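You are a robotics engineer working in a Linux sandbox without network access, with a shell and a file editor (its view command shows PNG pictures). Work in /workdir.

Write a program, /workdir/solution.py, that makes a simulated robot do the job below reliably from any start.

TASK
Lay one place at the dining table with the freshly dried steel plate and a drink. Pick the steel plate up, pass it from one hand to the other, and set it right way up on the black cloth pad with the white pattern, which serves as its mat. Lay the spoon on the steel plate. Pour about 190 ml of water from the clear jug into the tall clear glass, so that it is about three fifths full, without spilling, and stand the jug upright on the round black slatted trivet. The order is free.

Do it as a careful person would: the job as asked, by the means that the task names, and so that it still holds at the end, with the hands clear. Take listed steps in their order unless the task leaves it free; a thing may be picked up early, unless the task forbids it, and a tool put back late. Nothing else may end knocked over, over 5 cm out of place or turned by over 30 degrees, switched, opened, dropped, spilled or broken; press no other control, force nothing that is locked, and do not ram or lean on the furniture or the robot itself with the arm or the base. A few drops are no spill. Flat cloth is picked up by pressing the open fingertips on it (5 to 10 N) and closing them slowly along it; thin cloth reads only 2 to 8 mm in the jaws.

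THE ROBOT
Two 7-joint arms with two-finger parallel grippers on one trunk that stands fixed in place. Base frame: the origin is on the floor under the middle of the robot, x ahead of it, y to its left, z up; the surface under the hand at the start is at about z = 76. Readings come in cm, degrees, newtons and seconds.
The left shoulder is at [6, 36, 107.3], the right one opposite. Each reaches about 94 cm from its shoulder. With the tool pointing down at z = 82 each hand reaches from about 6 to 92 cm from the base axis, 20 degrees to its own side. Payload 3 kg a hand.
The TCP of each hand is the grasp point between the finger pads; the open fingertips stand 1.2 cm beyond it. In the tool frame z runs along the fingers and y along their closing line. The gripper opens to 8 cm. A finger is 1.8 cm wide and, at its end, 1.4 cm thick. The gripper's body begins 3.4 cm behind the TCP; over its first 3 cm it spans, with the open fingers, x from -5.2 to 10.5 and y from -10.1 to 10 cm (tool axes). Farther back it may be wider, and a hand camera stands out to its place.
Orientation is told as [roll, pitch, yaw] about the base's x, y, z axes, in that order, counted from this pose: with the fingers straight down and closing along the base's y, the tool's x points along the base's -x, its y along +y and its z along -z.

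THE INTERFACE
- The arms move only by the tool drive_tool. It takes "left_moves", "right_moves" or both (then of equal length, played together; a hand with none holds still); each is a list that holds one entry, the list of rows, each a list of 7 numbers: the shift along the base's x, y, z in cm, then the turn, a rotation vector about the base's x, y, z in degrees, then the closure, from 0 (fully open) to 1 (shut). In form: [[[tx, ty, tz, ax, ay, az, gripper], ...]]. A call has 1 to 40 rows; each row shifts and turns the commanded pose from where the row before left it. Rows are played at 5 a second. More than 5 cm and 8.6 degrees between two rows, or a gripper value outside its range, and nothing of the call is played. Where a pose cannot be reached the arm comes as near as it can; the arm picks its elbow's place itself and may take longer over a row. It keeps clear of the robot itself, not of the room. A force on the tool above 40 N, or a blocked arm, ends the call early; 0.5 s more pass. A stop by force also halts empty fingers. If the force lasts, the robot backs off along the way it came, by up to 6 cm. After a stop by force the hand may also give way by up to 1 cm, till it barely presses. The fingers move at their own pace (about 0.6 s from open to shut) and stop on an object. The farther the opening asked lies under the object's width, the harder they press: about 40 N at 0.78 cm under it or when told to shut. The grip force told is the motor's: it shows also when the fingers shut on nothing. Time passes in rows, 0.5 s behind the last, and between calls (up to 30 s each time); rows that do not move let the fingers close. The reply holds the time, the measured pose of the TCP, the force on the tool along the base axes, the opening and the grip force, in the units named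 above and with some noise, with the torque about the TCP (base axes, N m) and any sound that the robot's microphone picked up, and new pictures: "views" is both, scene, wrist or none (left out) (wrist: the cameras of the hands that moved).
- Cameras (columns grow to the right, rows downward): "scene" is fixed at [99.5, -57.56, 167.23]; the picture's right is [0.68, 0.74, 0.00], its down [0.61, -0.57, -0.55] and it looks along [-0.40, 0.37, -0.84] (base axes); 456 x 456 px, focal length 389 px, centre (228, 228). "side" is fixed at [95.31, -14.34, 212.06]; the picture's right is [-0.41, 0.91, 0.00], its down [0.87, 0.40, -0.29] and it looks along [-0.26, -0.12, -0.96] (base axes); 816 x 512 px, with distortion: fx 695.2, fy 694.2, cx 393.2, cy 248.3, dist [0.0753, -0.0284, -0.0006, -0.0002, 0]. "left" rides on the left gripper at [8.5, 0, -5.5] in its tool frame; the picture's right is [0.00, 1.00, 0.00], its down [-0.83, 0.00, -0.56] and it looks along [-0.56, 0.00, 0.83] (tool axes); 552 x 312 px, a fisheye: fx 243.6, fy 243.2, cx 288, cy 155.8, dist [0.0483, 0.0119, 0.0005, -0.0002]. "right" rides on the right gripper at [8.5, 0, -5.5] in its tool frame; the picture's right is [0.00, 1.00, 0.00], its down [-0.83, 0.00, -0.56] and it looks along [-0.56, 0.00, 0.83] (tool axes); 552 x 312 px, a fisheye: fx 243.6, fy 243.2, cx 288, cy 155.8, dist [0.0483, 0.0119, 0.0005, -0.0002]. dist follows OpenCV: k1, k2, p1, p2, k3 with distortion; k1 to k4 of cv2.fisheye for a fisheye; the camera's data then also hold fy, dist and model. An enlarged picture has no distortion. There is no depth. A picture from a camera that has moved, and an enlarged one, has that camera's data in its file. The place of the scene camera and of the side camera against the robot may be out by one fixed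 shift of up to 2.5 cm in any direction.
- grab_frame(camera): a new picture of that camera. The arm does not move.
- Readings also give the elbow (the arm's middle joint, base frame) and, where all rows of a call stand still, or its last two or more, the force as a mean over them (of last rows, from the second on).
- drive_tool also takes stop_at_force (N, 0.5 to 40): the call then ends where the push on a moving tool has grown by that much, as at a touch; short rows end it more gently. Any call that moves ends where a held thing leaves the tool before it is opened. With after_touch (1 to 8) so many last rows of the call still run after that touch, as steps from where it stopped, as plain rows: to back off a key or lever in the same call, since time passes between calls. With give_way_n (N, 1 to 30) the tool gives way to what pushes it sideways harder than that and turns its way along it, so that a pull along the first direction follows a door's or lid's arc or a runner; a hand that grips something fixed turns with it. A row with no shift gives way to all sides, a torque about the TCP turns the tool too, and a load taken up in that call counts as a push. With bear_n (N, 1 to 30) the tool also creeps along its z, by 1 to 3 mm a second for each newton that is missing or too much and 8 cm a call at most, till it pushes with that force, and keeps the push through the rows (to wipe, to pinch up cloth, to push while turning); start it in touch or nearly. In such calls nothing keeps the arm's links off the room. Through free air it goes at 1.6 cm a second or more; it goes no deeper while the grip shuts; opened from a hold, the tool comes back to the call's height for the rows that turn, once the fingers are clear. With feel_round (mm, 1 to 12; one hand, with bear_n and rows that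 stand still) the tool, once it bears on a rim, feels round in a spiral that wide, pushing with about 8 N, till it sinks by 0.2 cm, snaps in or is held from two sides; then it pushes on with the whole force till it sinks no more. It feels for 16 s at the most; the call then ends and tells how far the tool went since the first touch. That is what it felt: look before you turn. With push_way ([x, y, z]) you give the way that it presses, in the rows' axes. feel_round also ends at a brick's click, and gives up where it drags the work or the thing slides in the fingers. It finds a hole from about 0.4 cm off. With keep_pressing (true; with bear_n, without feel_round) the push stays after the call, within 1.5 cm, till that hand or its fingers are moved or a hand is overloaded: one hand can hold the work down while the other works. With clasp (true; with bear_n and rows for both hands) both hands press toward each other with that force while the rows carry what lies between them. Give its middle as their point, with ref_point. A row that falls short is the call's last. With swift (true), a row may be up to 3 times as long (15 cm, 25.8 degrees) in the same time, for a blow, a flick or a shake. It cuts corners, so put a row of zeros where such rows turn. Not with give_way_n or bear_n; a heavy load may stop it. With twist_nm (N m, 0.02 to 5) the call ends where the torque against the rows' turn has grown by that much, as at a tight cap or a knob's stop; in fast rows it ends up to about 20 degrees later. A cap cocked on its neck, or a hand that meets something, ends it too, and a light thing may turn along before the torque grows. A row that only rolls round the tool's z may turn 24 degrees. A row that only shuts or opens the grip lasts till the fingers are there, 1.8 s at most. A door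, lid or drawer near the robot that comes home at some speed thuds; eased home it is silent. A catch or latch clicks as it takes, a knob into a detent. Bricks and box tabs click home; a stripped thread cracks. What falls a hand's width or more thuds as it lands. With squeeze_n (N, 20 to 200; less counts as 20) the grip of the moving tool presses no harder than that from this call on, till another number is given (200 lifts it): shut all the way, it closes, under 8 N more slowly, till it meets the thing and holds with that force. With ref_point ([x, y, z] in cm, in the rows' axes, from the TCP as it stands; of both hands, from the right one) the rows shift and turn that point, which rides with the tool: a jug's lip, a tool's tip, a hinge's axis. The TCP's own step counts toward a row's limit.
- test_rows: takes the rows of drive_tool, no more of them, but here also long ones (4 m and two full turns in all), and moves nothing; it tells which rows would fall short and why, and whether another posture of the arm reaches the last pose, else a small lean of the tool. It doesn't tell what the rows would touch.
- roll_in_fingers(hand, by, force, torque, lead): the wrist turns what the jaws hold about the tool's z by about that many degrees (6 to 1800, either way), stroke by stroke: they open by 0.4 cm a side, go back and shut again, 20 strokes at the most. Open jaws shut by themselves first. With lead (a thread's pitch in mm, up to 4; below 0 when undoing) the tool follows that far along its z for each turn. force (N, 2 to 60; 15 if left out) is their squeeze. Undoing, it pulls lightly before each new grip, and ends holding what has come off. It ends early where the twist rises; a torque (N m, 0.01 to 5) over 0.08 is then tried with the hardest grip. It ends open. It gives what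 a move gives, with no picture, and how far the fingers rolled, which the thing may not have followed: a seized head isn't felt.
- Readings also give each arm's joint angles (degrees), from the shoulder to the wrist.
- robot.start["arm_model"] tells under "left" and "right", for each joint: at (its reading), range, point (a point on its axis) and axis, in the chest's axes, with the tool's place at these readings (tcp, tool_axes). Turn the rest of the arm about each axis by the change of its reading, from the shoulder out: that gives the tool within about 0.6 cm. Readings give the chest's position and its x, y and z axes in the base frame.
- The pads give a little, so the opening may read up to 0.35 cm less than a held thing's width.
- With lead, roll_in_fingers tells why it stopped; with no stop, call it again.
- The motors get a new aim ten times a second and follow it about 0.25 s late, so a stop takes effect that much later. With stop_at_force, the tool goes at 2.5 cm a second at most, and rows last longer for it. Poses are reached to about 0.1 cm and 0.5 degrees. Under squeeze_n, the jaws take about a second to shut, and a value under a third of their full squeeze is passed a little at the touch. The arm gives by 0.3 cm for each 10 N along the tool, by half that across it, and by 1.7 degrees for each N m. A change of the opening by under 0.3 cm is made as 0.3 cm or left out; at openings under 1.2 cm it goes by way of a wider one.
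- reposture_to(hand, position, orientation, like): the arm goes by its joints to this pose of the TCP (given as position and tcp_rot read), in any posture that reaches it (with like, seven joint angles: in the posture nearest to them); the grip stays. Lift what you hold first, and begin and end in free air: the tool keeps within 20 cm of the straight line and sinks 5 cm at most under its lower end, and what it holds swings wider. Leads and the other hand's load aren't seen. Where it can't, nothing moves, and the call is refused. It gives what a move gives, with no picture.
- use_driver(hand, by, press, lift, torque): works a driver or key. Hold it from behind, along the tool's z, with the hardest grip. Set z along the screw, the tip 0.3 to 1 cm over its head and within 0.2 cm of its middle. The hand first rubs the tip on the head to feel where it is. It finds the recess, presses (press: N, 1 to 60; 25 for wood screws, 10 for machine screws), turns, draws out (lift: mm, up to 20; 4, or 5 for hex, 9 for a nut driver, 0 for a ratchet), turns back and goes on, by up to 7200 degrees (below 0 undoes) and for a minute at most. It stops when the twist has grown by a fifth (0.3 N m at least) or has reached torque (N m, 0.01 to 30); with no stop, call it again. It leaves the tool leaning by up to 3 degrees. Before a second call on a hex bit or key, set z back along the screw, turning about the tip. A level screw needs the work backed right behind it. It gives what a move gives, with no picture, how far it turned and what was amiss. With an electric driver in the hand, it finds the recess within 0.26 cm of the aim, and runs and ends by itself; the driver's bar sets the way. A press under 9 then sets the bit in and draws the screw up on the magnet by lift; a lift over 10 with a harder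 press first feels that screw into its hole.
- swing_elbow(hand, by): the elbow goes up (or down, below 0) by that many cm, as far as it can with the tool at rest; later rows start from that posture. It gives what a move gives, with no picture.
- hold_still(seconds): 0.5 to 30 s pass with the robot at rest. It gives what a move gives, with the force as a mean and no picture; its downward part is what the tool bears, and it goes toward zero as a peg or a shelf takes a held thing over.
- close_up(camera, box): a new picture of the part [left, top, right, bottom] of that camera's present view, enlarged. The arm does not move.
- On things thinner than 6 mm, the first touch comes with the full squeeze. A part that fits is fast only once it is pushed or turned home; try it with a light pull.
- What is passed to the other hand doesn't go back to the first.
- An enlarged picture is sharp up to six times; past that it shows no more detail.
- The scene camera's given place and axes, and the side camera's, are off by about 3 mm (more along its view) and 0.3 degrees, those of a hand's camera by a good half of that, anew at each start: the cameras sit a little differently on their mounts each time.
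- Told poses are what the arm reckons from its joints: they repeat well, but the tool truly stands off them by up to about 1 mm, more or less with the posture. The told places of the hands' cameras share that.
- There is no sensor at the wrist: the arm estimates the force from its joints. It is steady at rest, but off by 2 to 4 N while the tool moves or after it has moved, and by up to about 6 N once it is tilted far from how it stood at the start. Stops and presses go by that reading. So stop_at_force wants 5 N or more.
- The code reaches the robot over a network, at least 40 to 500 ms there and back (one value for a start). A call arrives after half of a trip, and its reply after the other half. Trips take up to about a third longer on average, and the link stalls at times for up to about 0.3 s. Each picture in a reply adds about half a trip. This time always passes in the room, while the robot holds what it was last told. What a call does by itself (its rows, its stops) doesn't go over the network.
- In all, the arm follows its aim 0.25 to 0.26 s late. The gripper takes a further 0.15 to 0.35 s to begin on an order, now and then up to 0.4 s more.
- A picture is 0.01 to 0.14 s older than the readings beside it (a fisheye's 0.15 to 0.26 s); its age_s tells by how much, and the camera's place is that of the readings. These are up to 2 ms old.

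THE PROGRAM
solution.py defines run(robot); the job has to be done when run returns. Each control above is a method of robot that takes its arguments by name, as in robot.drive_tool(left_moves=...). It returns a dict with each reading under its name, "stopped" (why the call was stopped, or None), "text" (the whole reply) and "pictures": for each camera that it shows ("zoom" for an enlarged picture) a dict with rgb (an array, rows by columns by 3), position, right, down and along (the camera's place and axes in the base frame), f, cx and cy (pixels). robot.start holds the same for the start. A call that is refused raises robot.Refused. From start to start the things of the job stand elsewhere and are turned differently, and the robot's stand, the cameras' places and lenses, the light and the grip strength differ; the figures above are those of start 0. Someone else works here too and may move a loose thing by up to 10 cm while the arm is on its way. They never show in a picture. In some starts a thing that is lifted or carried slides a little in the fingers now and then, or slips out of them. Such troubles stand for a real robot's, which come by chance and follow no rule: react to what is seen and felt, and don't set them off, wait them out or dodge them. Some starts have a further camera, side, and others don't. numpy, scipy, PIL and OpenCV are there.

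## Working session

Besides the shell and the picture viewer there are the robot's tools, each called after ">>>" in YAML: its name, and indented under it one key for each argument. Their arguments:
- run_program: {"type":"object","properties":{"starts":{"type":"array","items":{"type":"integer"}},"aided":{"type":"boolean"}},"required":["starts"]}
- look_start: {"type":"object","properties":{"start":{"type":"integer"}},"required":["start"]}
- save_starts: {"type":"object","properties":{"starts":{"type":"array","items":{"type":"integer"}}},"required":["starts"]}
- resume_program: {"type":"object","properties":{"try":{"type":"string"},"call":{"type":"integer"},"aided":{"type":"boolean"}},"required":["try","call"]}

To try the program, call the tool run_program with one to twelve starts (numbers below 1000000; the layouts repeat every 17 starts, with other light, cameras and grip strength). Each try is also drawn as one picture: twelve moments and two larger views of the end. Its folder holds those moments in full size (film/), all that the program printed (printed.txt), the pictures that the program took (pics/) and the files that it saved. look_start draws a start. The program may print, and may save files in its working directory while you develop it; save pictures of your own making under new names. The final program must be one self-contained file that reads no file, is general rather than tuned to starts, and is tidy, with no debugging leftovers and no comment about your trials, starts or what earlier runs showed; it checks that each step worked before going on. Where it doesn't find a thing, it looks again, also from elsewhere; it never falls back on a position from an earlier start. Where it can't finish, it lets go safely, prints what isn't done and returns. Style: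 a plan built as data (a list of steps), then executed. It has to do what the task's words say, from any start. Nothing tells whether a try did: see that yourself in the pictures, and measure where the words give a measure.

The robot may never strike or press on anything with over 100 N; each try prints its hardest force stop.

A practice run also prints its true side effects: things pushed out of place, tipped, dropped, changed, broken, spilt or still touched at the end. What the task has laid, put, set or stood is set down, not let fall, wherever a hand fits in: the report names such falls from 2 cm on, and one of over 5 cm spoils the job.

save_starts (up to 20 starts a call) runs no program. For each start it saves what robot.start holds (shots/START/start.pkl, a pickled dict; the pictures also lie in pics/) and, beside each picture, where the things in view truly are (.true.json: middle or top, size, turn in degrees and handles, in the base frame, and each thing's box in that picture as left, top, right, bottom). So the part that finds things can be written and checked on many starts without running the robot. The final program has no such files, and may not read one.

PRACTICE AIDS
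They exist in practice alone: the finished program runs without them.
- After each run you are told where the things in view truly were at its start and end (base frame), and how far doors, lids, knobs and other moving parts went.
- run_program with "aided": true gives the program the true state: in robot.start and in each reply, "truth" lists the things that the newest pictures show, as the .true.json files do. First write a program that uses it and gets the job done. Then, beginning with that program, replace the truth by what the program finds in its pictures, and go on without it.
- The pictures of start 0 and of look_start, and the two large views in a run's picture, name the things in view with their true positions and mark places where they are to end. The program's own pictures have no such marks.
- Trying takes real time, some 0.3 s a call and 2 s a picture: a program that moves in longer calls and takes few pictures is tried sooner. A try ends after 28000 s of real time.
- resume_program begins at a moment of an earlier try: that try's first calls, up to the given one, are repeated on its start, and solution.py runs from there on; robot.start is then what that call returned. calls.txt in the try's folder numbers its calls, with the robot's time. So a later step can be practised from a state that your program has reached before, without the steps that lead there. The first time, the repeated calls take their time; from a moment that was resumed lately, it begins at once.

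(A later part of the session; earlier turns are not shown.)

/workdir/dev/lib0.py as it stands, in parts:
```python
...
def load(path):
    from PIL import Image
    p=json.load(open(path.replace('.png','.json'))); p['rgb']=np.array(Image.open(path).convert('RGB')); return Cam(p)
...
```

```bash
cd /workdir; ls; cat dev/lib0.py; ls runs; ls shots/0 shots/0/pics
```

```text
dev
mont.py
pics
runs
shots
solution.py
start0
import numpy as np, cv2, json, pickle
from scipy.spatial.transform import Rotation as Rot
R0=np.diag([-1.,1,-1])
def A(*v): return np.array(v,float)
def unit(v): v=np.asarray(v,float); return v/np.linalg.norm(v)
def rot(axis,deg): return Rot.from_rotvec(unit(axis)*np.radians(deg)).as_matrix()
def rpy2R(r): return Rot.from_euler('xyz',r,degrees=True).as_matrix()@R0
def R2rpy(R): return Rot.from_matrix(R@R0).as_euler('xyz',degrees=True)
def frame(z,x):
    z=unit(z); x=unit(np.asarray(x,float)-np.dot(x,z)*z); return np.c_[x,np.cross(z,x),z]
class Cam:
    def __init__(s,p):
        s.rgb=p.get('rgb'); s.pos=np.array(p['position'],float); s.R=np.array([p['right'],p['down'],p['along']],float)
        s.fx=p['f']; s.fy=p.get('fy',p['f']); s.cx=p['cx']; s.cy=p['cy']; s.model=p.get('model'); s.dist=np.array(p.get('dist',[0]*5),float)
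    def project(s,P):
        P=np.asarray(P,float); c=(P-s.pos)@s.R.T; x,y,z=c[...,0],c[...,1],c[...,2]
        if s.model=='fisheye':
            r=np.hypot(x,y)+1e-9; t=np.arctan2(r,z); k=s.dist; t2=t*t
            d=t*(1+t2*(k[0]+t2*(k[1]+t2*(k[2]+t2*k[3]))))/r; u,v=x*d,y*d
        else:
            u,v=x/z,y/z
            if s.model=='radial':
                k=s.dist; r2=u*u+v*v; g=1+r2*(k[0]+r2*(k[1]+r2*k[4]))
                u,v=u*g+2*k[2]*u*v+k[3]*(r2+2*u*u), v*g+k[2]*(r2+2*v*v)+2*k[3]*u*v
        return np.stack([u*s.fx+s.cx,v*s.fy+s.cy],-1)
    def ray(s,uv):
        uv=np.asarray(uv,float); u=(uv[...,0]-s.cx)/s.fx; v=(uv[...,1]-s.cy)/s.fy
        if s.model=='fisheye':
            d=np.hypot(u,v)+1e-9; t=d.copy(); k=s.dist
            for _ in range(12):
                t2=t*t; t=d/(1+t2*(k[0]+t2*(k[1]+t2*(k[2]+t2*k[3]))))
            c=np.stack([u/d*np.sin(t),v/d*np.sin(t),np.cos(t)],-1)
        else:
            if s.model=='radial':
                k=s.dist;u0,v0=u,v
                for _ in range(8):
                    r2=u*u+v*v; g=1+r2*(k[0]+r2*(k[1]+r2*k[4])); u,v=u0/g,v0/g
            c=np.stack([u,v,np.ones_like(u)],-1)
        w=c@s.R; return w/np.linalg.norm(w,axis=-1,keepdims=True)
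    def on_plane(s,uv,p0,n):
        d=s.ray(uv); t=np.dot(np.asarray(p0)-s.pos,n)/(d@np.asarray(n,float)); return s.pos+d*t[...,None]
    def plane_view(s,o,ex,ey,w,h,res):
        gx,gy=np.meshgrid((np.arange(int(w/res))+.5)*res,(np.arange(int(h/res))+.5)*res)
        P=np.asarray(o,float)+gx[...,None]*np.asarray(ex,float)+gy[...,None]*np.asarray(ey,float)
        uv=s.project(P).astype(np.float32)-0.5
        return cv2.remap(s.rgb,uv[...,0],uv[...,1],cv2.INTER_LINEAR)
def load(path):
    from PIL import Image
    p=json.load(open(path.replace('.png','.json'))); p['rgb']=np.array(Image.open(path).convert('RGB')); return Cam(p)
CAM_P=A(8.5,0,-5.5); CAM_Z=A(-.561,0,.828); CAM_D=A(-.828,0,-.561)
def look_pose(eye,target,up):
    a=unit(np.asarray(target,float)-eye); d=unit(np.asarray(up,float)-np.dot(up,a)*a); r=np.cross(d,a)
    R=np.c_[r,d,a]@np.c_[A(0,1,0),unit(CAM_D),unit(CAM_Z)].T
    R=Rot.from_matrix(R).as_matrix()
    return np.asarray(eye,float)-R@CAM_P,R
class Bot:
    def __init__(s,robot):
        s.r=robot; s.last=robot.start; s.g={h:0. if robot.start[h+'_gripper_width']>7.5 else 1. for h in('left','right')}
        s.cmd={h:s.pose(h) for h in('left','right')}
    def pose(s,h): return np.array(s.last[h+'_position']),rpy2R(s.last[h+'_tcp_rot'])
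    def sync(s,h): s.cmd[h]=s.pose(h)
    def show(s,h,tag=''):
        r=s.last; print(tag,h,'t',r['time'],r[h+'_position'],r[h+'_tcp_rot'],'F',r.get(h+'_mean force',r[h+'_contact_force']),'T',r[h+'_torque'],'w',r[h+'_gripper_width'],r[h+'_gripper_force'],'q',r[h+'_joint angles'],r['stopped'] or '', [l for l in r['text'].split('\n') if not l.startswith(('left_','right_','time','chest','left joints','right joints'))] or '')
    def drive(s,h,rows,**kw):
        for i in range(0,len(rows),40):
            s.last=s.r.drive_tool(**{h+'_moves':[[[float(x) for x in r] for r in rows[i:i+40]]]},**kw)
            if s.last['stopped'] or 'out of reach' in s.last['text']: s.sync(h); return False
        return True
    def move(s,h,p,R=None,v=3.,w=6.,ref=None,**kw):
        p0,Rs=s.cmd[h]; R=Rs if R is None else R; p=np.asarray(p,float)
        rv=Rot.from_matrix(R@Rs.T).as_rotvec(degrees=True)
        n=int(max(1,np.ceil(np.linalg.norm(p-p0)/v),np.ceil(np.linalg.norm(rv)/w)))
        s.cmd[h]=(p,R)
        return s.drive(h,[[*((p-p0)/n),*(rv/n),s.g[h]]]*n,**kw)
    def path(s,h,poses,**kw):
        rows=[];p0,Rs=s.cmd[h]
        for p,R in poses:
            rows.append([*(p-p0),*Rot.from_matrix(R@Rs.T).as_rotvec(degrees=True),s.g[h]]); p0,Rs=p,R
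        s.cmd[h]=(p0,Rs); return s.drive(h,rows,**kw)
    def grip(s,h,g,n=3,**kw):
        s.g[h]=g; return s.drive(h,[[0,0,0,0,0,0,g]]*n,**kw)
    def zoom(s,cam,box): return Cam(s.r.close_up(camera=cam,box=[int(b) for b in box])['pictures']['zoom'])
    def grab(s,cam): return Cam(s.r.grab_frame(camera=cam)['pictures'][cam])
    def zoom_at(s,cam,P,half):
        c=s.grab(cam) if cam in('left','right') else Cam(s.r.start['pictures'][cam])
        u,v=c.project(P); H,W=c.rgb.shape[:2]
        return s.zoom(cam,[max(0,u-half),max(0,v-half),min(W,u+half),min(H,v+half)])
def truth(r): return {t['name']:t for t in r['truth']}

class Kin:
    def __init__(s,start,h):
        m=start['arm_model'][h]; C=np.array(start['chest axes'],float).T; o=np.array(start['chest position'],float)
        s.q0=np.radians(m['at']); s.lo,s.hi=np.radians(m['range']).T
        s.pt=np.array(m['point'])@C.T+o; s.ax=np.array([unit(a) for a in m['axis']])@C.T
        s.p0=C@np.array(m['tcp'])+o; s.R0=Rot.from_matrix(C@np.array(m['tool_axes']).T).as_matrix()
        s.K=np.array([np.cross(np.eye(3),a) for a in s.ax]); s.K2=s.K@s.K
    def fk(s,q):
        q=np.atleast_2d(q); n=len(q); R=np.tile(np.eye(3),(n,1,1)); t=np.zeros((n,3)); P=np.empty((n,7,3)); X=np.empty((n,7,3))
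        for j in range(7):
            P[:,j]=R@s.pt[j]+t; X[:,j]=R@s.ax[j]; d=(q[:,j]-s.q0[j])[:,None,None]
            R=R@(np.eye(3)+np.sin(d)*s.K[j]+(1-np.cos(d))*s.K2[j]); t=P[:,j]-R@s.pt[j]
        return R@s.p0+t,R@s.R0,P,X
    def ik(s,q,p,R,iters=40,pull=0.):
        q=np.atleast_2d(q).copy()
        for it in range(iters+1):
            fp,fR,P,X=s.fk(q)
            e=np.c_[(p-fp)/30,Rot.from_matrix(R@fR.transpose(0,2,1)).as_rotvec()]
            err=np.linalg.norm(e,axis=1)
            if it==iters: break
            J=np.concatenate([np.cross(X,fp[:,None]-P)/30,X],2).transpose(0,2,1)
            Ji=J.transpose(0,2,1)@np.linalg.inv(J@J.transpose(0,2,1)+1e-3*np.eye(6))
            dq=(Ji@(e*np.minimum(1,.5/(err+1e-9))[:,None])[...,None])[...,0]
            if pull and it<iters-5:
                g=-pull*((2*q-s.lo-s.hi)/(s.hi-s.lo))**3
                dq+=g-(Ji@J@g[...,None])[...,0]
            q=np.clip(q+np.clip(dq,-.4,.4),s.lo,s.hi)
        return q,err
    def margin(s,q): return np.degrees(np.minimum(q-s.lo,s.hi-q).min(-1))
    def solve(s,p,R,n=60):
        rng=np.random.default_rng(0); q,e=s.ik(rng.uniform(s.lo,s.hi,(n,7))*.8,p,R,60,.3); q=q[e<.01]
        return q[np.argsort(-s.margin(q))]
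def repost(b,h,p,R,q=None):
    kw={} if q is None else dict(like=[float(x) for x in q])
    b.last=b.r.reposture_to(hand=h,position=[float(x) for x in p],orientation=[float(x) for x in R2rpy(R)],**kw); b.sync(h)
002_start0
003_start0
004_start10
005_start0
006_start0
006_start17
006_start34
007_start0
008_start0
009_start0
009_start17
010_start0
010_start17
010_start34
011_start0
011_start17
011_start34
shots/0:
pics
start.pkl

shots/0/pics:
000_left.json
000_left.png
000_left.true.json
000_right.json
000_right.png
000_right.true.json
000_scene.json
000_scene.png
000_scene.true.json
000_side.json
000_side.png
000_side.true.json
```

```bash
cd /workdir; for r in 007 010 011; do d=$(ls -d runs/${r}_* | head -1); echo "=== $d"; cat $d/solution.py; done; cat mont.py; cat dev/p.sh
```

```text
=== runs/007_start0
import sys,os; sys.path.insert(0,'/workdir/dev')
from lib0 import *
def run(robot):
    b=Bot(robot); T=truth(robot.start); h='right'; K=Kin(robot.start,h)
    def jug():
        r=b.r.grab_frame(camera='scene'); t=truth(r)['water jug']; p,R=b.pose(h)
        print('   jug',t['centre'],t['yaw'],t['tilt'],'in hand',(R.T@(A(*t['centre'])-p)).round(2), {k:v for k,v in truth(r)['tall glass'].items() if k not in('name','size','foot_top_z')}); return t
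    t=jug(); u=A(np.cos(np.radians(t['yaw'])),np.sin(np.radians(t['yaw'])),0); J=A(*t['centre'][:2],76)-2.2*u; Z=A(0,0,1)
    G=A(*T['tall glass']['centre'][:2],76)
    tg=np.cross(Z,u)
    def zt(phi): return tg*np.cos(np.radians(phi))-u*np.sin(np.radians(phi))
    R=frame(zt(8),u); p=J+u*6.9+Z*12.8; g0,g1=.75,0
    z=R[:,2]
    q=K.solve(p-z*8,R)[0]; q=K.ik(q,p-z*8+Z*22,R,60,.2)[0][0]
    b.grip(h,g0); repost(b,h,p-z*8+Z*22,R,np.degrees(q))
    b.move(h,p-z*8,R); b.move(h,p,R,v=1,stop_at_force=12)
    b.grip(h,g1,5); b.show(h,'grip'); jug()
    b.move(h,p+A(0,0,4),v=.5); b.show(h,'lift'); t=jug()
    pl,Rl=look_pose(G+A(-18,20,24),G+Z*9,Z); b.move('left',pl,Rl); b.show('left')
    c=b.grab('left'); uv=c.project(G+Z*11); box=[uv[0]-90,uv[1]-90,uv[0]+90,uv[1]+90]
    tip=J-u*6.3+Z*21
    def pose(a,dz):
        Q=rot(-tg,a); s=G+u*1.0+Z*dz
        return s+Q@(p-tip),Q@R
    b.move(h,*pose(0,36),v=1.5)
    b.move(h,*pose(30,24),v=1.5,w=3); jug()
    b.move(h,*pose(55,16),v=1.5,w=3); jug()
    for a in list(range(58,78,2)):
        b.move(h,*pose(a,15),w=.5,v=.5); b.last=robot.hold_still(seconds=1); b.show(h,'tilt %d'%a); jug(); b.zoom('left',box)
        b.last=robot.hold_still(seconds=2); print('      F',b.last['right_mean force'])
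    b.zoom_at('scene',G+Z*12,60)
    b.move(h,*pose(55,16),v=1.5,w=3); b.zoom('left',box)
    b.move(h,*pose(30,24),v=1.5,w=3);b.move(h,*pose(0,36),v=1.5,w=3); b.move(h,p+Z*15,R,v=1.5)
    b.move(h,p,v=1); b.grip(h,g0,5); b.move(h,p-z*8)
    jug(); b.zoom('left',box); b.zoom_at('scene',G+Z*6,35); b.zoom_at('scene',J+Z*8,50)
=== runs/010_start0
import sys,os; sys.path.insert(0,'/workdir/dev')
from lib0 import *
Z=A(0,0,1)
def scoop(C,d,beta,a,w,flip,off=0,ins=.6):
    be,ar=np.radians(beta),np.radians(a)
    E=C+d*(-6.9+18.4*np.cos(be)-2.5*np.sin(be)+off)+Z*(18.4*np.sin(be)+2.5*np.cos(be))
    z=-d*np.sin(ar)-Z*np.cos(ar); n=Z*np.sin(ar)-d*np.cos(ar)
    return E+ins*z+n*w/2, np.c_[np.cross(flip*n,z),flip*n,z]
def run(robot):
    b=Bot(robot); T=truth(robot.start); K={h:Kin(robot.start,h) for h in('left','right')}
    n=int(os.getcwd().split('start')[-1])//17
    def plate(h,tag,sg=1):
        r=b.r.grab_frame(camera='scene'); t=truth(r)['steel plate']; p,R=b.pose(h); be=sg*np.radians(t['tilt'])
        E=A(*t['centre'])+11.5*(d*np.cos(be)+Z*np.sin(be))+1.15*(Z*np.cos(be)-d*np.sin(be)); e=R.T@(E-p)
        print(tag,t['centre'],t['tilt'],'edge z %.2f above pad %.2f'%(e[2],e[1]*flip+b.last[h+'_gripper_width']/2),'w',b.last[h+'_gripper_width'],b.last[h+'_gripper_force'],b.last[h+'_contact_force'],b.last['stopped']); return t
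    C=A(*T['steel plate']['centre'][:2],76); d=unit([-.2,-1,0]); h='right'
    def pick(h,pose):
        best=None
        for flip in(1,-1):
            q=K[h].solve(*pose(flip))
            if len(q) and (best is None or K[h].margin(q[0])>best[0]): best=(K[h].margin(q[0]),flip,q[0])
        return best[1:]
    flip,q=pick(h,lambda f:scoop(C,d,22,68,0,f))
    a0,w0,i0=[(30,2.0,.7),(18,2.8,.7),(5,3.4,.7)][n]
    p,R=scoop(C,d,0,a0,w0,flip,0,i0); b.g[h]=.25
    repost(b,h,p+Z*25,R,np.degrees(K[h].ik(q,p+Z*25,R,60,.2)[0][0])); b.move(h,p+Z*5,R); b.move(h,p+Z*.6,R,v=1,stop_at_force=8); b.move(h,p,R,v=.3,stop_at_force=8); plate(h,'at')
    b.grip(h,1,1,squeeze_n=20); plate(h,'pinch'); b.grab(h)
    k0=A(0,a0,w0,i0)
    for k in [(4,a0+6,w0*.75,i0),(10,46,.9,.9),(16,56,.5,1),(22,62,.2,1)]:
        k=A(*k); b.path(h,[scoop(C,d,x[0],x[1],x[2],flip,0,x[3]) for x in np.linspace(k0,k,7)[1:]]); k0=k; plate(h,str(k))
    b.grab(h); b.grip(h,1,2,squeeze_n=200)
    b.move(h,b.cmd[h][0]+Z*10,v=1.5);plate(h,'lift')
    b.move("left",A(45,35,120)); H=A(48,-3,108); d=A(0,-1,0)
    pr,Rr=scoop(H,d,0,84,0,flip); b.move(h,pr,Rr,v=2,w=4); t=plate(h,'offer')
    h='left'; H2=A(*t['centre'])-Z*1.35; d=-d
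    flip,q=pick(h,lambda f:scoop(H2,d,0,84,0,f))
    p,R=scoop(H2,d,0,84,0,flip,ins=1.2)
    repost(b,h,p+A(0,12,0),R,np.degrees(q)); b.move(h,p,R,v=1.5); b.grip(h,1); plate(h,'take')
    b.grip('right',1,2,squeeze_n=20); b.show('right')
    for i in range(4): b.move('right',b.cmd['right'][0]+A(0,-.3,0),v=.1); b.show('right')
    b.grip('right',.3); b.move('right',pr+A(0,-12,0)); plate(h,'has')
    C=A(*T['pot holder']['centre'][:2],77.2); d=unit([-.2,1,0])
    p,R=scoop(C,d,18,66,0,flip,ins=1.2); b.move(h,p+Z*10,R,v=2,w=4); b.move(h,p,R,v=.7); plate(h,'touch')
    b.grip(h,1,2,squeeze_n=20)
    k0=A(18,66,.2,1.2)
    for k in [(13,62,.5,1.2),(8,56,.8,1.2),(4,49,1.2,1.2),(0,43,1.7,1.2)][:4-n%2]:
        k=A(*k); b.path(h,[scoop(C,d,x[0],x[1],x[2],flip,0,x[3]) for x in np.linspace(k0,k,7)[1:]]); k0=k; plate(h,str(k))
    b.grip(h,.45); plate(h,'open'); p,R=b.cmd[h]; b.move(h,p-R[:,2]*5,v=1); plate(h,'away')
=== runs/011_start0
import sys,os; sys.path.insert(0,'/workdir/dev')
from lib0 import *
Z=A(0,0,1)
def scoop(C,d,beta,a,w,flip,off=0,ins=.6):
    be,ar=np.radians(beta),np.radians(a)
    E=C+d*(-6.9+18.4*np.cos(be)-2.5*np.sin(be)+off)+Z*(18.4*np.sin(be)+2.5*np.cos(be))
    z=-d*np.sin(ar)-Z*np.cos(ar); n=Z*np.sin(ar)-d*np.cos(ar)
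    return E+ins*z+n*w/2, np.c_[np.cross(flip*n,z),flip*n,z]
def run(robot):
    b=Bot(robot); T=truth(robot.start); K={h:Kin(robot.start,h) for h in('left','right')}
    n=int(os.getcwd().split('start')[-1])//17
    def plate(h,tag,sg=1):
        r=b.r.grab_frame(camera='scene'); t=truth(r)['steel plate']; p,R=b.pose(h); be=sg*np.radians(t['tilt'])
        E=A(*t['centre'])+11.5*(d*np.cos(be)+Z*np.sin(be))+1.15*(Z*np.cos(be)-d*np.sin(be)); e=R.T@(E-p)
        print(tag,t['centre'],t['tilt'],'rel %.0f'%(90-t['tilt']-np.degrees(np.arccos(-R[2,2]))),'edge z %.2f above pad %.2f'%(e[2],e[1]*flip+b.last[h+'_gripper_width']/2),'w',b.last[h+'_gripper_width'],b.last[h+'_gripper_force'],b.last[h+'_contact_force'],(b.last['stopped'] or '')[30:60]); return t
    C=A(*T['steel plate']['centre'][:2],76); d=unit([-.2,-1,0]); h='right'
    def pick(h,pose):
        best=None
        for flip in(1,-1):
            q=K[h].solve(*pose(flip))
            if len(q) and (best is None or K[h].margin(q[0])>best[0]): best=(K[h].margin(q[0]),flip,q[0])
        return best[1:]
    flip,q=pick(h,lambda f:scoop(C,d,22,68,0,f))
    a0,w0,i0=8,2.2,1.0
    p,R=scoop(C,d,0,a0,w0,flip,0,i0); b.g[h]=.2
    repost(b,h,p+Z*25,R,np.degrees(K[h].ik(q,p+Z*25,R,60,.2)[0][0])); b.move(h,p+Z*5,R); b.move(h,p+Z*1,R,v=1,stop_at_force=8); b.move(h,p-Z*.5,R,v=.15,stop_at_force=6); plate(h,'at'); print(p,b.pose(h)[0])
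    b.move(h,b.pose(h)[0]+Z*.15,R)
    b.grip(h,1,1,squeeze_n=20); plate(h,'pinch'); b.grab(h)
    k0=A(0,a0,w0,i0)
    keys=[[(4,15,1.2,1.2),(9,28,-.5,1.6),(14,30,-1.5,1.8),(25,30,-1.5,1.8),(40,30,-1.5,1.8)],
          [(5,12,2,1.0),(12,18,1.5,1.0),(22,28,1,1.0),(32,40,.5,1.0),(38,46,.2,1.0)],
          [(5,20,1.8,1.0),(10,35,1.2,1.0),(15,50,.6,1.0),(20,62,.2,1.0)]][n]
    for k in keys:
        k=A(*k)
        if not b.path(h,[scoop(C,d,x[0],x[1],x[2],flip,0,x[3]) for x in np.linspace(k0,k,8)[1:]]):
            plate(h,'  stop'); b.move(h,*scoop(C,d,k[0],k[1],k[2],flip,0,k[3]),v=.4,w=2)
        k0=k; plate(h,str(k))
    b.grab(h); b.grip(h,1,2,squeeze_n=200); plate(h,'firm')
    b.move(h,b.cmd[h][0]+Z*10,v=1.5);plate(h,'lift'); b.grab(h)
import sys
from PIL import Image, ImageDraw
def mont(files,out,cols=3,h=None,label=True):
    ims=[Image.open(f).convert('RGB') if isinstance(f,str) else Image.fromarray(f) for f in files]
    if h: ims=[i.resize((int(i.width*h/i.height),h),Image.LANCZOS) for i in ims]
    w=max(i.width for i in ims); hh=max(i.height for i in ims)
    rows=(len(ims)+cols-1)//cols
    W=Image.new('RGB',(w*min(cols,len(ims)),hh*rows))
    for k,i in enumerate(ims):
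        if label and isinstance(files[k],str): ImageDraw.Draw(i).text((3,3),files[k].split('/')[-1],fill=(255,0,0))
        W.paste(i,((k%cols)*w,(k//cols)*hh))
    W.save(out)
if __name__=='__main__':
    mont(sys.argv[4:],sys.argv[1],int(sys.argv[2]),int(sys.argv[3]) or None)
#!/bin/bash
# print last n runs
for d in $(ls -d /workdir/runs/* | tail -${1:-1}); do echo "== $d"; cut -c1-${2:-260} $d/printed.txt; done
```

```bash
cd /workdir; mkdir -p /tmp/v; python mont.py /tmp/v/a.png 2 512 start0/pics/000_scene.png start0/pics/000_side.png start0/pics/000_left.png start0/pics/000_right.png; cat shots/0/pics/000_scene.true.json | python -c "
import json,sys
d=json.load(sys.stdin)
print(type(d))
for t in (d if isinstance(d,list) else d.get('things',d)): print(t)
"; cat runs/011_start0/printed.txt
```

```text
<class 'dict'>
{'name': 'steel plate', 'centre': [53.5, -45.0, 77.4], 'size': [23.0, 23.0, 2.7], 'yaw': -175.0, 'tilt': 0, 'foot_top_z': [76.0, 78.7], 'box': [86, 244, 179, 329]}
{'name': 'pot holder', 'centre': [48.5, -17.9, 76.9], 'corners': [[57.0, -20.0, 76.3], [55.5, -12.9, 76.6], [41.6, -13.7, 76.5], [41.7, -25.0, 76.5]], 'top_z': 77.9, 'box': [169, 191, 234, 239]}
{'name': 'spoon', 'centre': [70.0, -2.0, 76.8], 'size': [17.7, 4.0, 1.7], 'yaw': -90.0, 'tilt': 0, 'foot_top_z': [75.9, 77.7], 'box': [275, 213, 320, 250]}
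{'name': 'water jug', 'centre': [78.0, -52.4, 86.5], 'size': [17.5, 11.9, 21.0], 'yaw': -90.0, 'tilt': 0, 'foot_top_z': [76.0, 97.0], 'handles': [[78.0, -60.5, 89.4]], 'box': [122, 322, 206, 407]}
{'name': 'tall glass', 'centre': [80.4, -32.2, 82.3], 'size': [6.8, 6.6, 12.5], 'yaw': -107.0, 'tilt': 0, 'foot_top_z': [76.0, 88.5], 'box': [232, 297, 265, 343]}
{'name': 'trivet', 'centre': [88.6, -17.2, 76.9], 'size': [18.0, 18.0, 1.8], 'yaw': -178.0, 'tilt': 0, 'foot_top_z': [76.0, 77.8], 'box': [277, 278, 354, 351]}
at [53.5, -45.0, 77.4] 0 rel 82 edge z -0.92 above pad 2.08 w 6.4 0.0 [0.2, 2.9, 1.2]  the force on the tool changed
[ 51.48558684 -55.07206581  77.66282234] [ 51.49 -55.06  77.8 ]
pinch [53.5, -46.1, 77.4] 0 rel 81 edge z -0.87 above pad -0.93 w 2.57 18.1 [-3.1, 2.5, 4.6] 
[ 4.  15.   1.2  1.2] [53.7, -46.5, 77.8] 3 rel 71 edge z -1.37 above pad -1.24 w 1.79 18.0 [0.6, 2.1, 3.4] 
[ 9.  28.  -0.5  1.6] [53.8, -46.7, 78.2] 7 rel 54 edge z -1.97 above pad -1.55 w 0.6 17.8 [-0.6, 1.4, 2.4] 
[14.  30.  -1.5  1.8] [53.8, -46.7, 78.7] 11 rel 49 edge z -2.22 above pad -1.48 w 0.39 19.8 [0.7, 0.7, 0.1] 
[25.  30.  -1.5  1.8] [54.1, -45.1, 81.8] 12 rel 48 edge z -2.35 above pad -1.39 w 0.39 19.6 [-0.2, 1.5, -0.4] 
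[40.  30.  -1.5  1.8] [54.7, -42.0, 85.5] 11 rel 49 edge z -2.21 above pad -1.53 w 0.39 20.2 [0.2, 0.6, -1.7] 
firm [54.7, -42.0, 85.5] 11 rel 49 edge z -2.18 above pad -1.54 w 0.36 39.4 [-0.1, 1.0, -1.3] 
lift [54.7, -42.0, 95.5] 11 rel 49 edge z -2.15 above pad -1.49 w 0.36 39.8 [0.9, 0.4, -2.4] 
```

View /tmp/v/a.png

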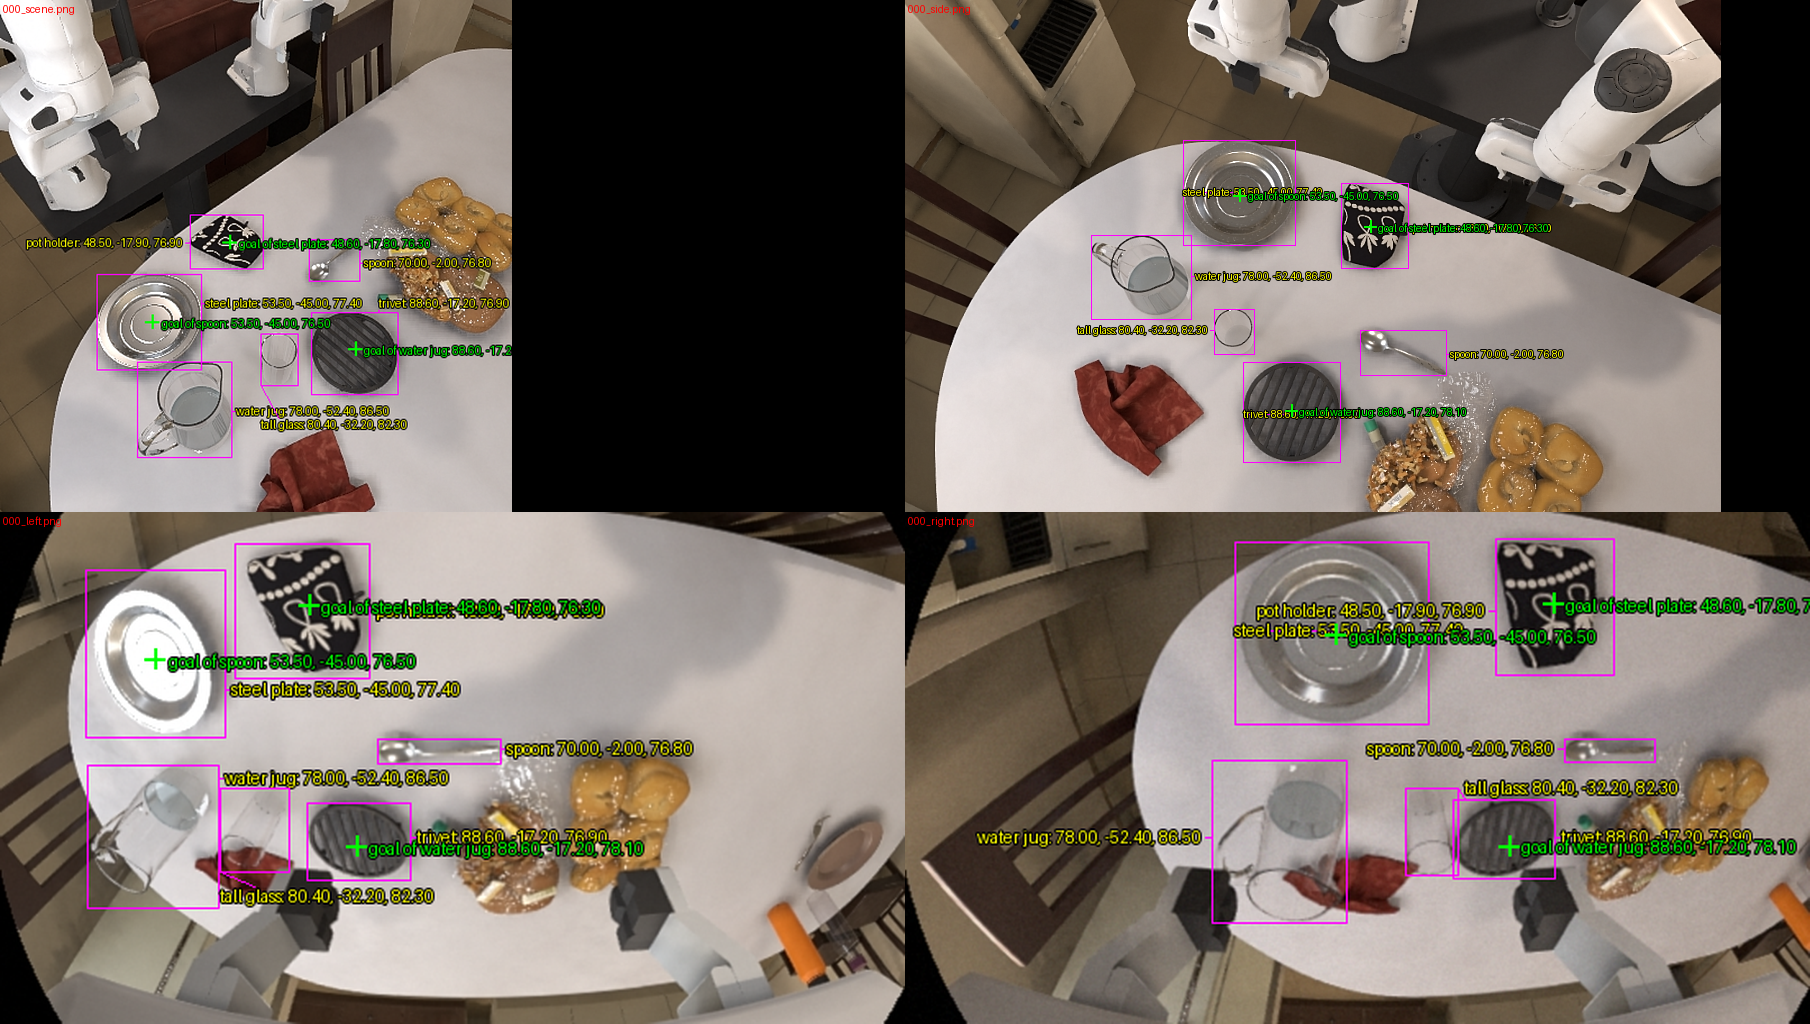

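```bash
cd /workdir; cat > dev/lay.py <<'E'
import json,glob,pickle,numpy as np
def truth(n):
    T={}
    for f in sorted(glob.glob(f'/workdir/shots/{n}/pics/*.true.json')):
        d=json.load(open(f))
        k=[v for v in d.values() if isinstance(v,list) and v and isinstance(v[0],dict)]
        for l in k:
            for t in l: T[t['name']]=t
    return T
def start(n): return pickle.load(open(f'/workdir/shots/{n}/start.pkl','rb'))
if __name__=='__main__':
    for n in range(20):
        T=truth(n); s=start(n)
        print(n,' '.join('%s(%.0f,%.0f%s)'%(k.split()[-1][:5],*T[k]['centre'][:2],',%d'%T[k]['yaw'] if k in('water jug','spoon') else '') for k in ['steel plate','pot holder','spoon','water jug','tall glass','trivet'] if k in T), np.round(s['left_position']),np.round(s['right_position']),np.round(s['pictures']['scene']['position']),np.round(s['chest position']), [k for k in T if k not in ['steel plate','pot holder','spoon','water jug','tall glass','trivet']])
E
python dev/lay.py
```

```text
0 plate(54,-45) holde(48,-18) spoon(70,-2,-90) jug(78,-52,-90) glass(80,-32) trive(89,-17) [ 48.   3. 120.] [ 49. -40. 120.] [100. -58. 167.] [ -0.  -0. 107.] []
1 plate(51,-33) holde(48,-8) spoon(70,8,-90) jug(78,-42,-90) glass(68,-23) trive(92,-8) [ 58.   5. 123.] [ 54. -36. 114.] [113.  43. 141.] [ -0.  -0. 107.] []
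2 plate(51,-38) holde(48,-13) spoon(70,3,-90) jug(75,-34,55) glass(94,-14) trive(79,-11) [ 64.  15. 122.] [ 50. -40. 120.] [ 65. -76. 156.] [ -0.   0. 107.] []
3 plate(44,-41) holde(38,-13) spoon(60,3,-90) jug(68,-47,-90) glass(53,-17) trive(69,-11) [ 33.   4. 115.] [ 42. -41. 114.] [ 79. -62. 165.] [ -0.  -0. 107.] []
4 plate(41,-33) holde(38,-8) spoon(60,8,-90) jug(68,-31,127) glass(52,-9) trive(75,-8) [ 48.   3. 122.] [ 44. -29. 115.] [102. -19. 166.] [ -0.  -0. 107.] []
5 plate(50,-45) holde(44,-18) spoon(65,-2,-90) jug(73,-52,-90) glass(72,-20) trive(91,-19) [ 62.   4. 112.] [ 47. -40. 121.] [113. -45. 169.] [  0.   0. 107.] ['lid', 'toothpick tube', 'bag of snacks', 'bag of rolls']
6 plate(41,-48) holde(38,-23) spoon(60,-7,-90) jug(67,-43,-170) glass(67,-29) trive(90,-26) [ 33.  -3. 115.] [ 47. -47. 115.] [111. -31. 168.] [ -0.   0. 107.] []
7 plate(48,-44) holde(44,-18) spoon(65,-2,-90) jug(73,-52,-90) glass(90,-24) trive(74,-16) [ 49.   1. 114.] [ 35. -41. 112.] [ 79.  26. 157.] [ -0.   0. 107.] []
8 plate(42,-39) holde(38,-18) spoon(60,-2,-90) jug(68,-42,-91) glass(64,-26) trive(83,-18) [ 53.   3. 116.] [ 44. -42. 122.] [ 85. -87. 153.] [  0.  -0. 107.] ['lid']
9 plate(54,-44) holde(48,-18) spoon(70,-2,-90) jug(78,-52,-90) glass(86,-31) trive(79,-16) [ 52.   1. 117.] [ 43. -37. 112.] [111. -28. 164.] [  0.   0. 107.] []
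10 plate(53,-42) holde(48,-18) spoon(70,-2,-90) jug(79,-44,180) glass(64,-22) trive(91,-19) [ 53.   6. 122.] [ 41. -46. 118.] [117. -14. 168.] [  0.   0. 107.] []
11 plate(46,-30) holde(44,-8) spoon(65,8,-90) jug(73,-42,-90) glass(65,-21) trive(86,-8) [ 56.   3. 116.] [ 49. -45. 118.] [ 93. -60. 163.] [  0.   0. 107.] []
12 plate(46,-38) holde(44,-13) spoon(65,3,-90) jug(73,-47,-90) glass(66,-29) trive(74,-11) [ 56.   6. 122.] [ 49. -40. 122.] [103. -41. 166.] [  0.   0. 107.] []
13 plate(51,-38) holde(48,-13) spoon(70,3,-90) jug(78,-47,-90) glass(68,-32) trive(91,-14) [ 33.   4. 115.] [ 47. -39. 117.] [113. -46. 164.] [  0.   0. 107.] []
14 plate(46,-43) holde(44,-18) spoon(65,-2,-90) jug(73,-52,-90) glass(79,-36) trive(90,-17) [ 34.  -3. 117.] [ 37. -38. 122.] [100. -68. 167.] [ -0.   0. 107.] []
15 plate(46,-48) holde(44,-23) spoon(65,-7,-90) jug(73,-57,-90) glass(58,-29) trive(74,-21) [ 33.  -5. 112.] [ 44. -47. 120.] [101. -68. 160.] [ -0.  -0. 107.] []
16 plate(54,-41) holde(48,-13) spoon(70,3,-90) jug(78,-47,-90) glass(94,-21) trive(79,-11) [ 67.   9. 116.] [ 42. -42. 121.] [104. -59. 161.] [  0.  -0. 107.] ['lid', 'toothpick tube', 'bag of snacks']
17 plate(54,-45) holde(48,-18) spoon(70,-2,-90) jug(78,-52,-90) glass(80,-32) trive(89,-17) [ 52.  -2. 121.] [ 38. -38. 119.] [ 93. -72. 163.] [  0.  -0. 107.] []
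18 plate(51,-33) holde(48,-8) spoon(70,8,-90) jug(78,-42,-90) glass(68,-23) trive(92,-8) [ 33.   4. 118.] [ 55. -37. 118.] [125.  44. 184.] [  0.   0. 107.] []
19 plate(51,-38) holde(48,-13) spoon(70,3,-90) jug(75,-34,55) glass(94,-14) trive(79,-11) [ 65.   4. 113.] [ 51. -46. 112.] [ 89. -67. 155.] [ -0.   0. 107.] ['lid', 'toothpick tube', 'bag of snacks']
```

```bash
cd /workdir; python mont.py /tmp/v/a.png 4 300 $(for n in $(seq 0 19); do echo shots/$n/pics/000_side.png; done)
```

```text
(no output)
```

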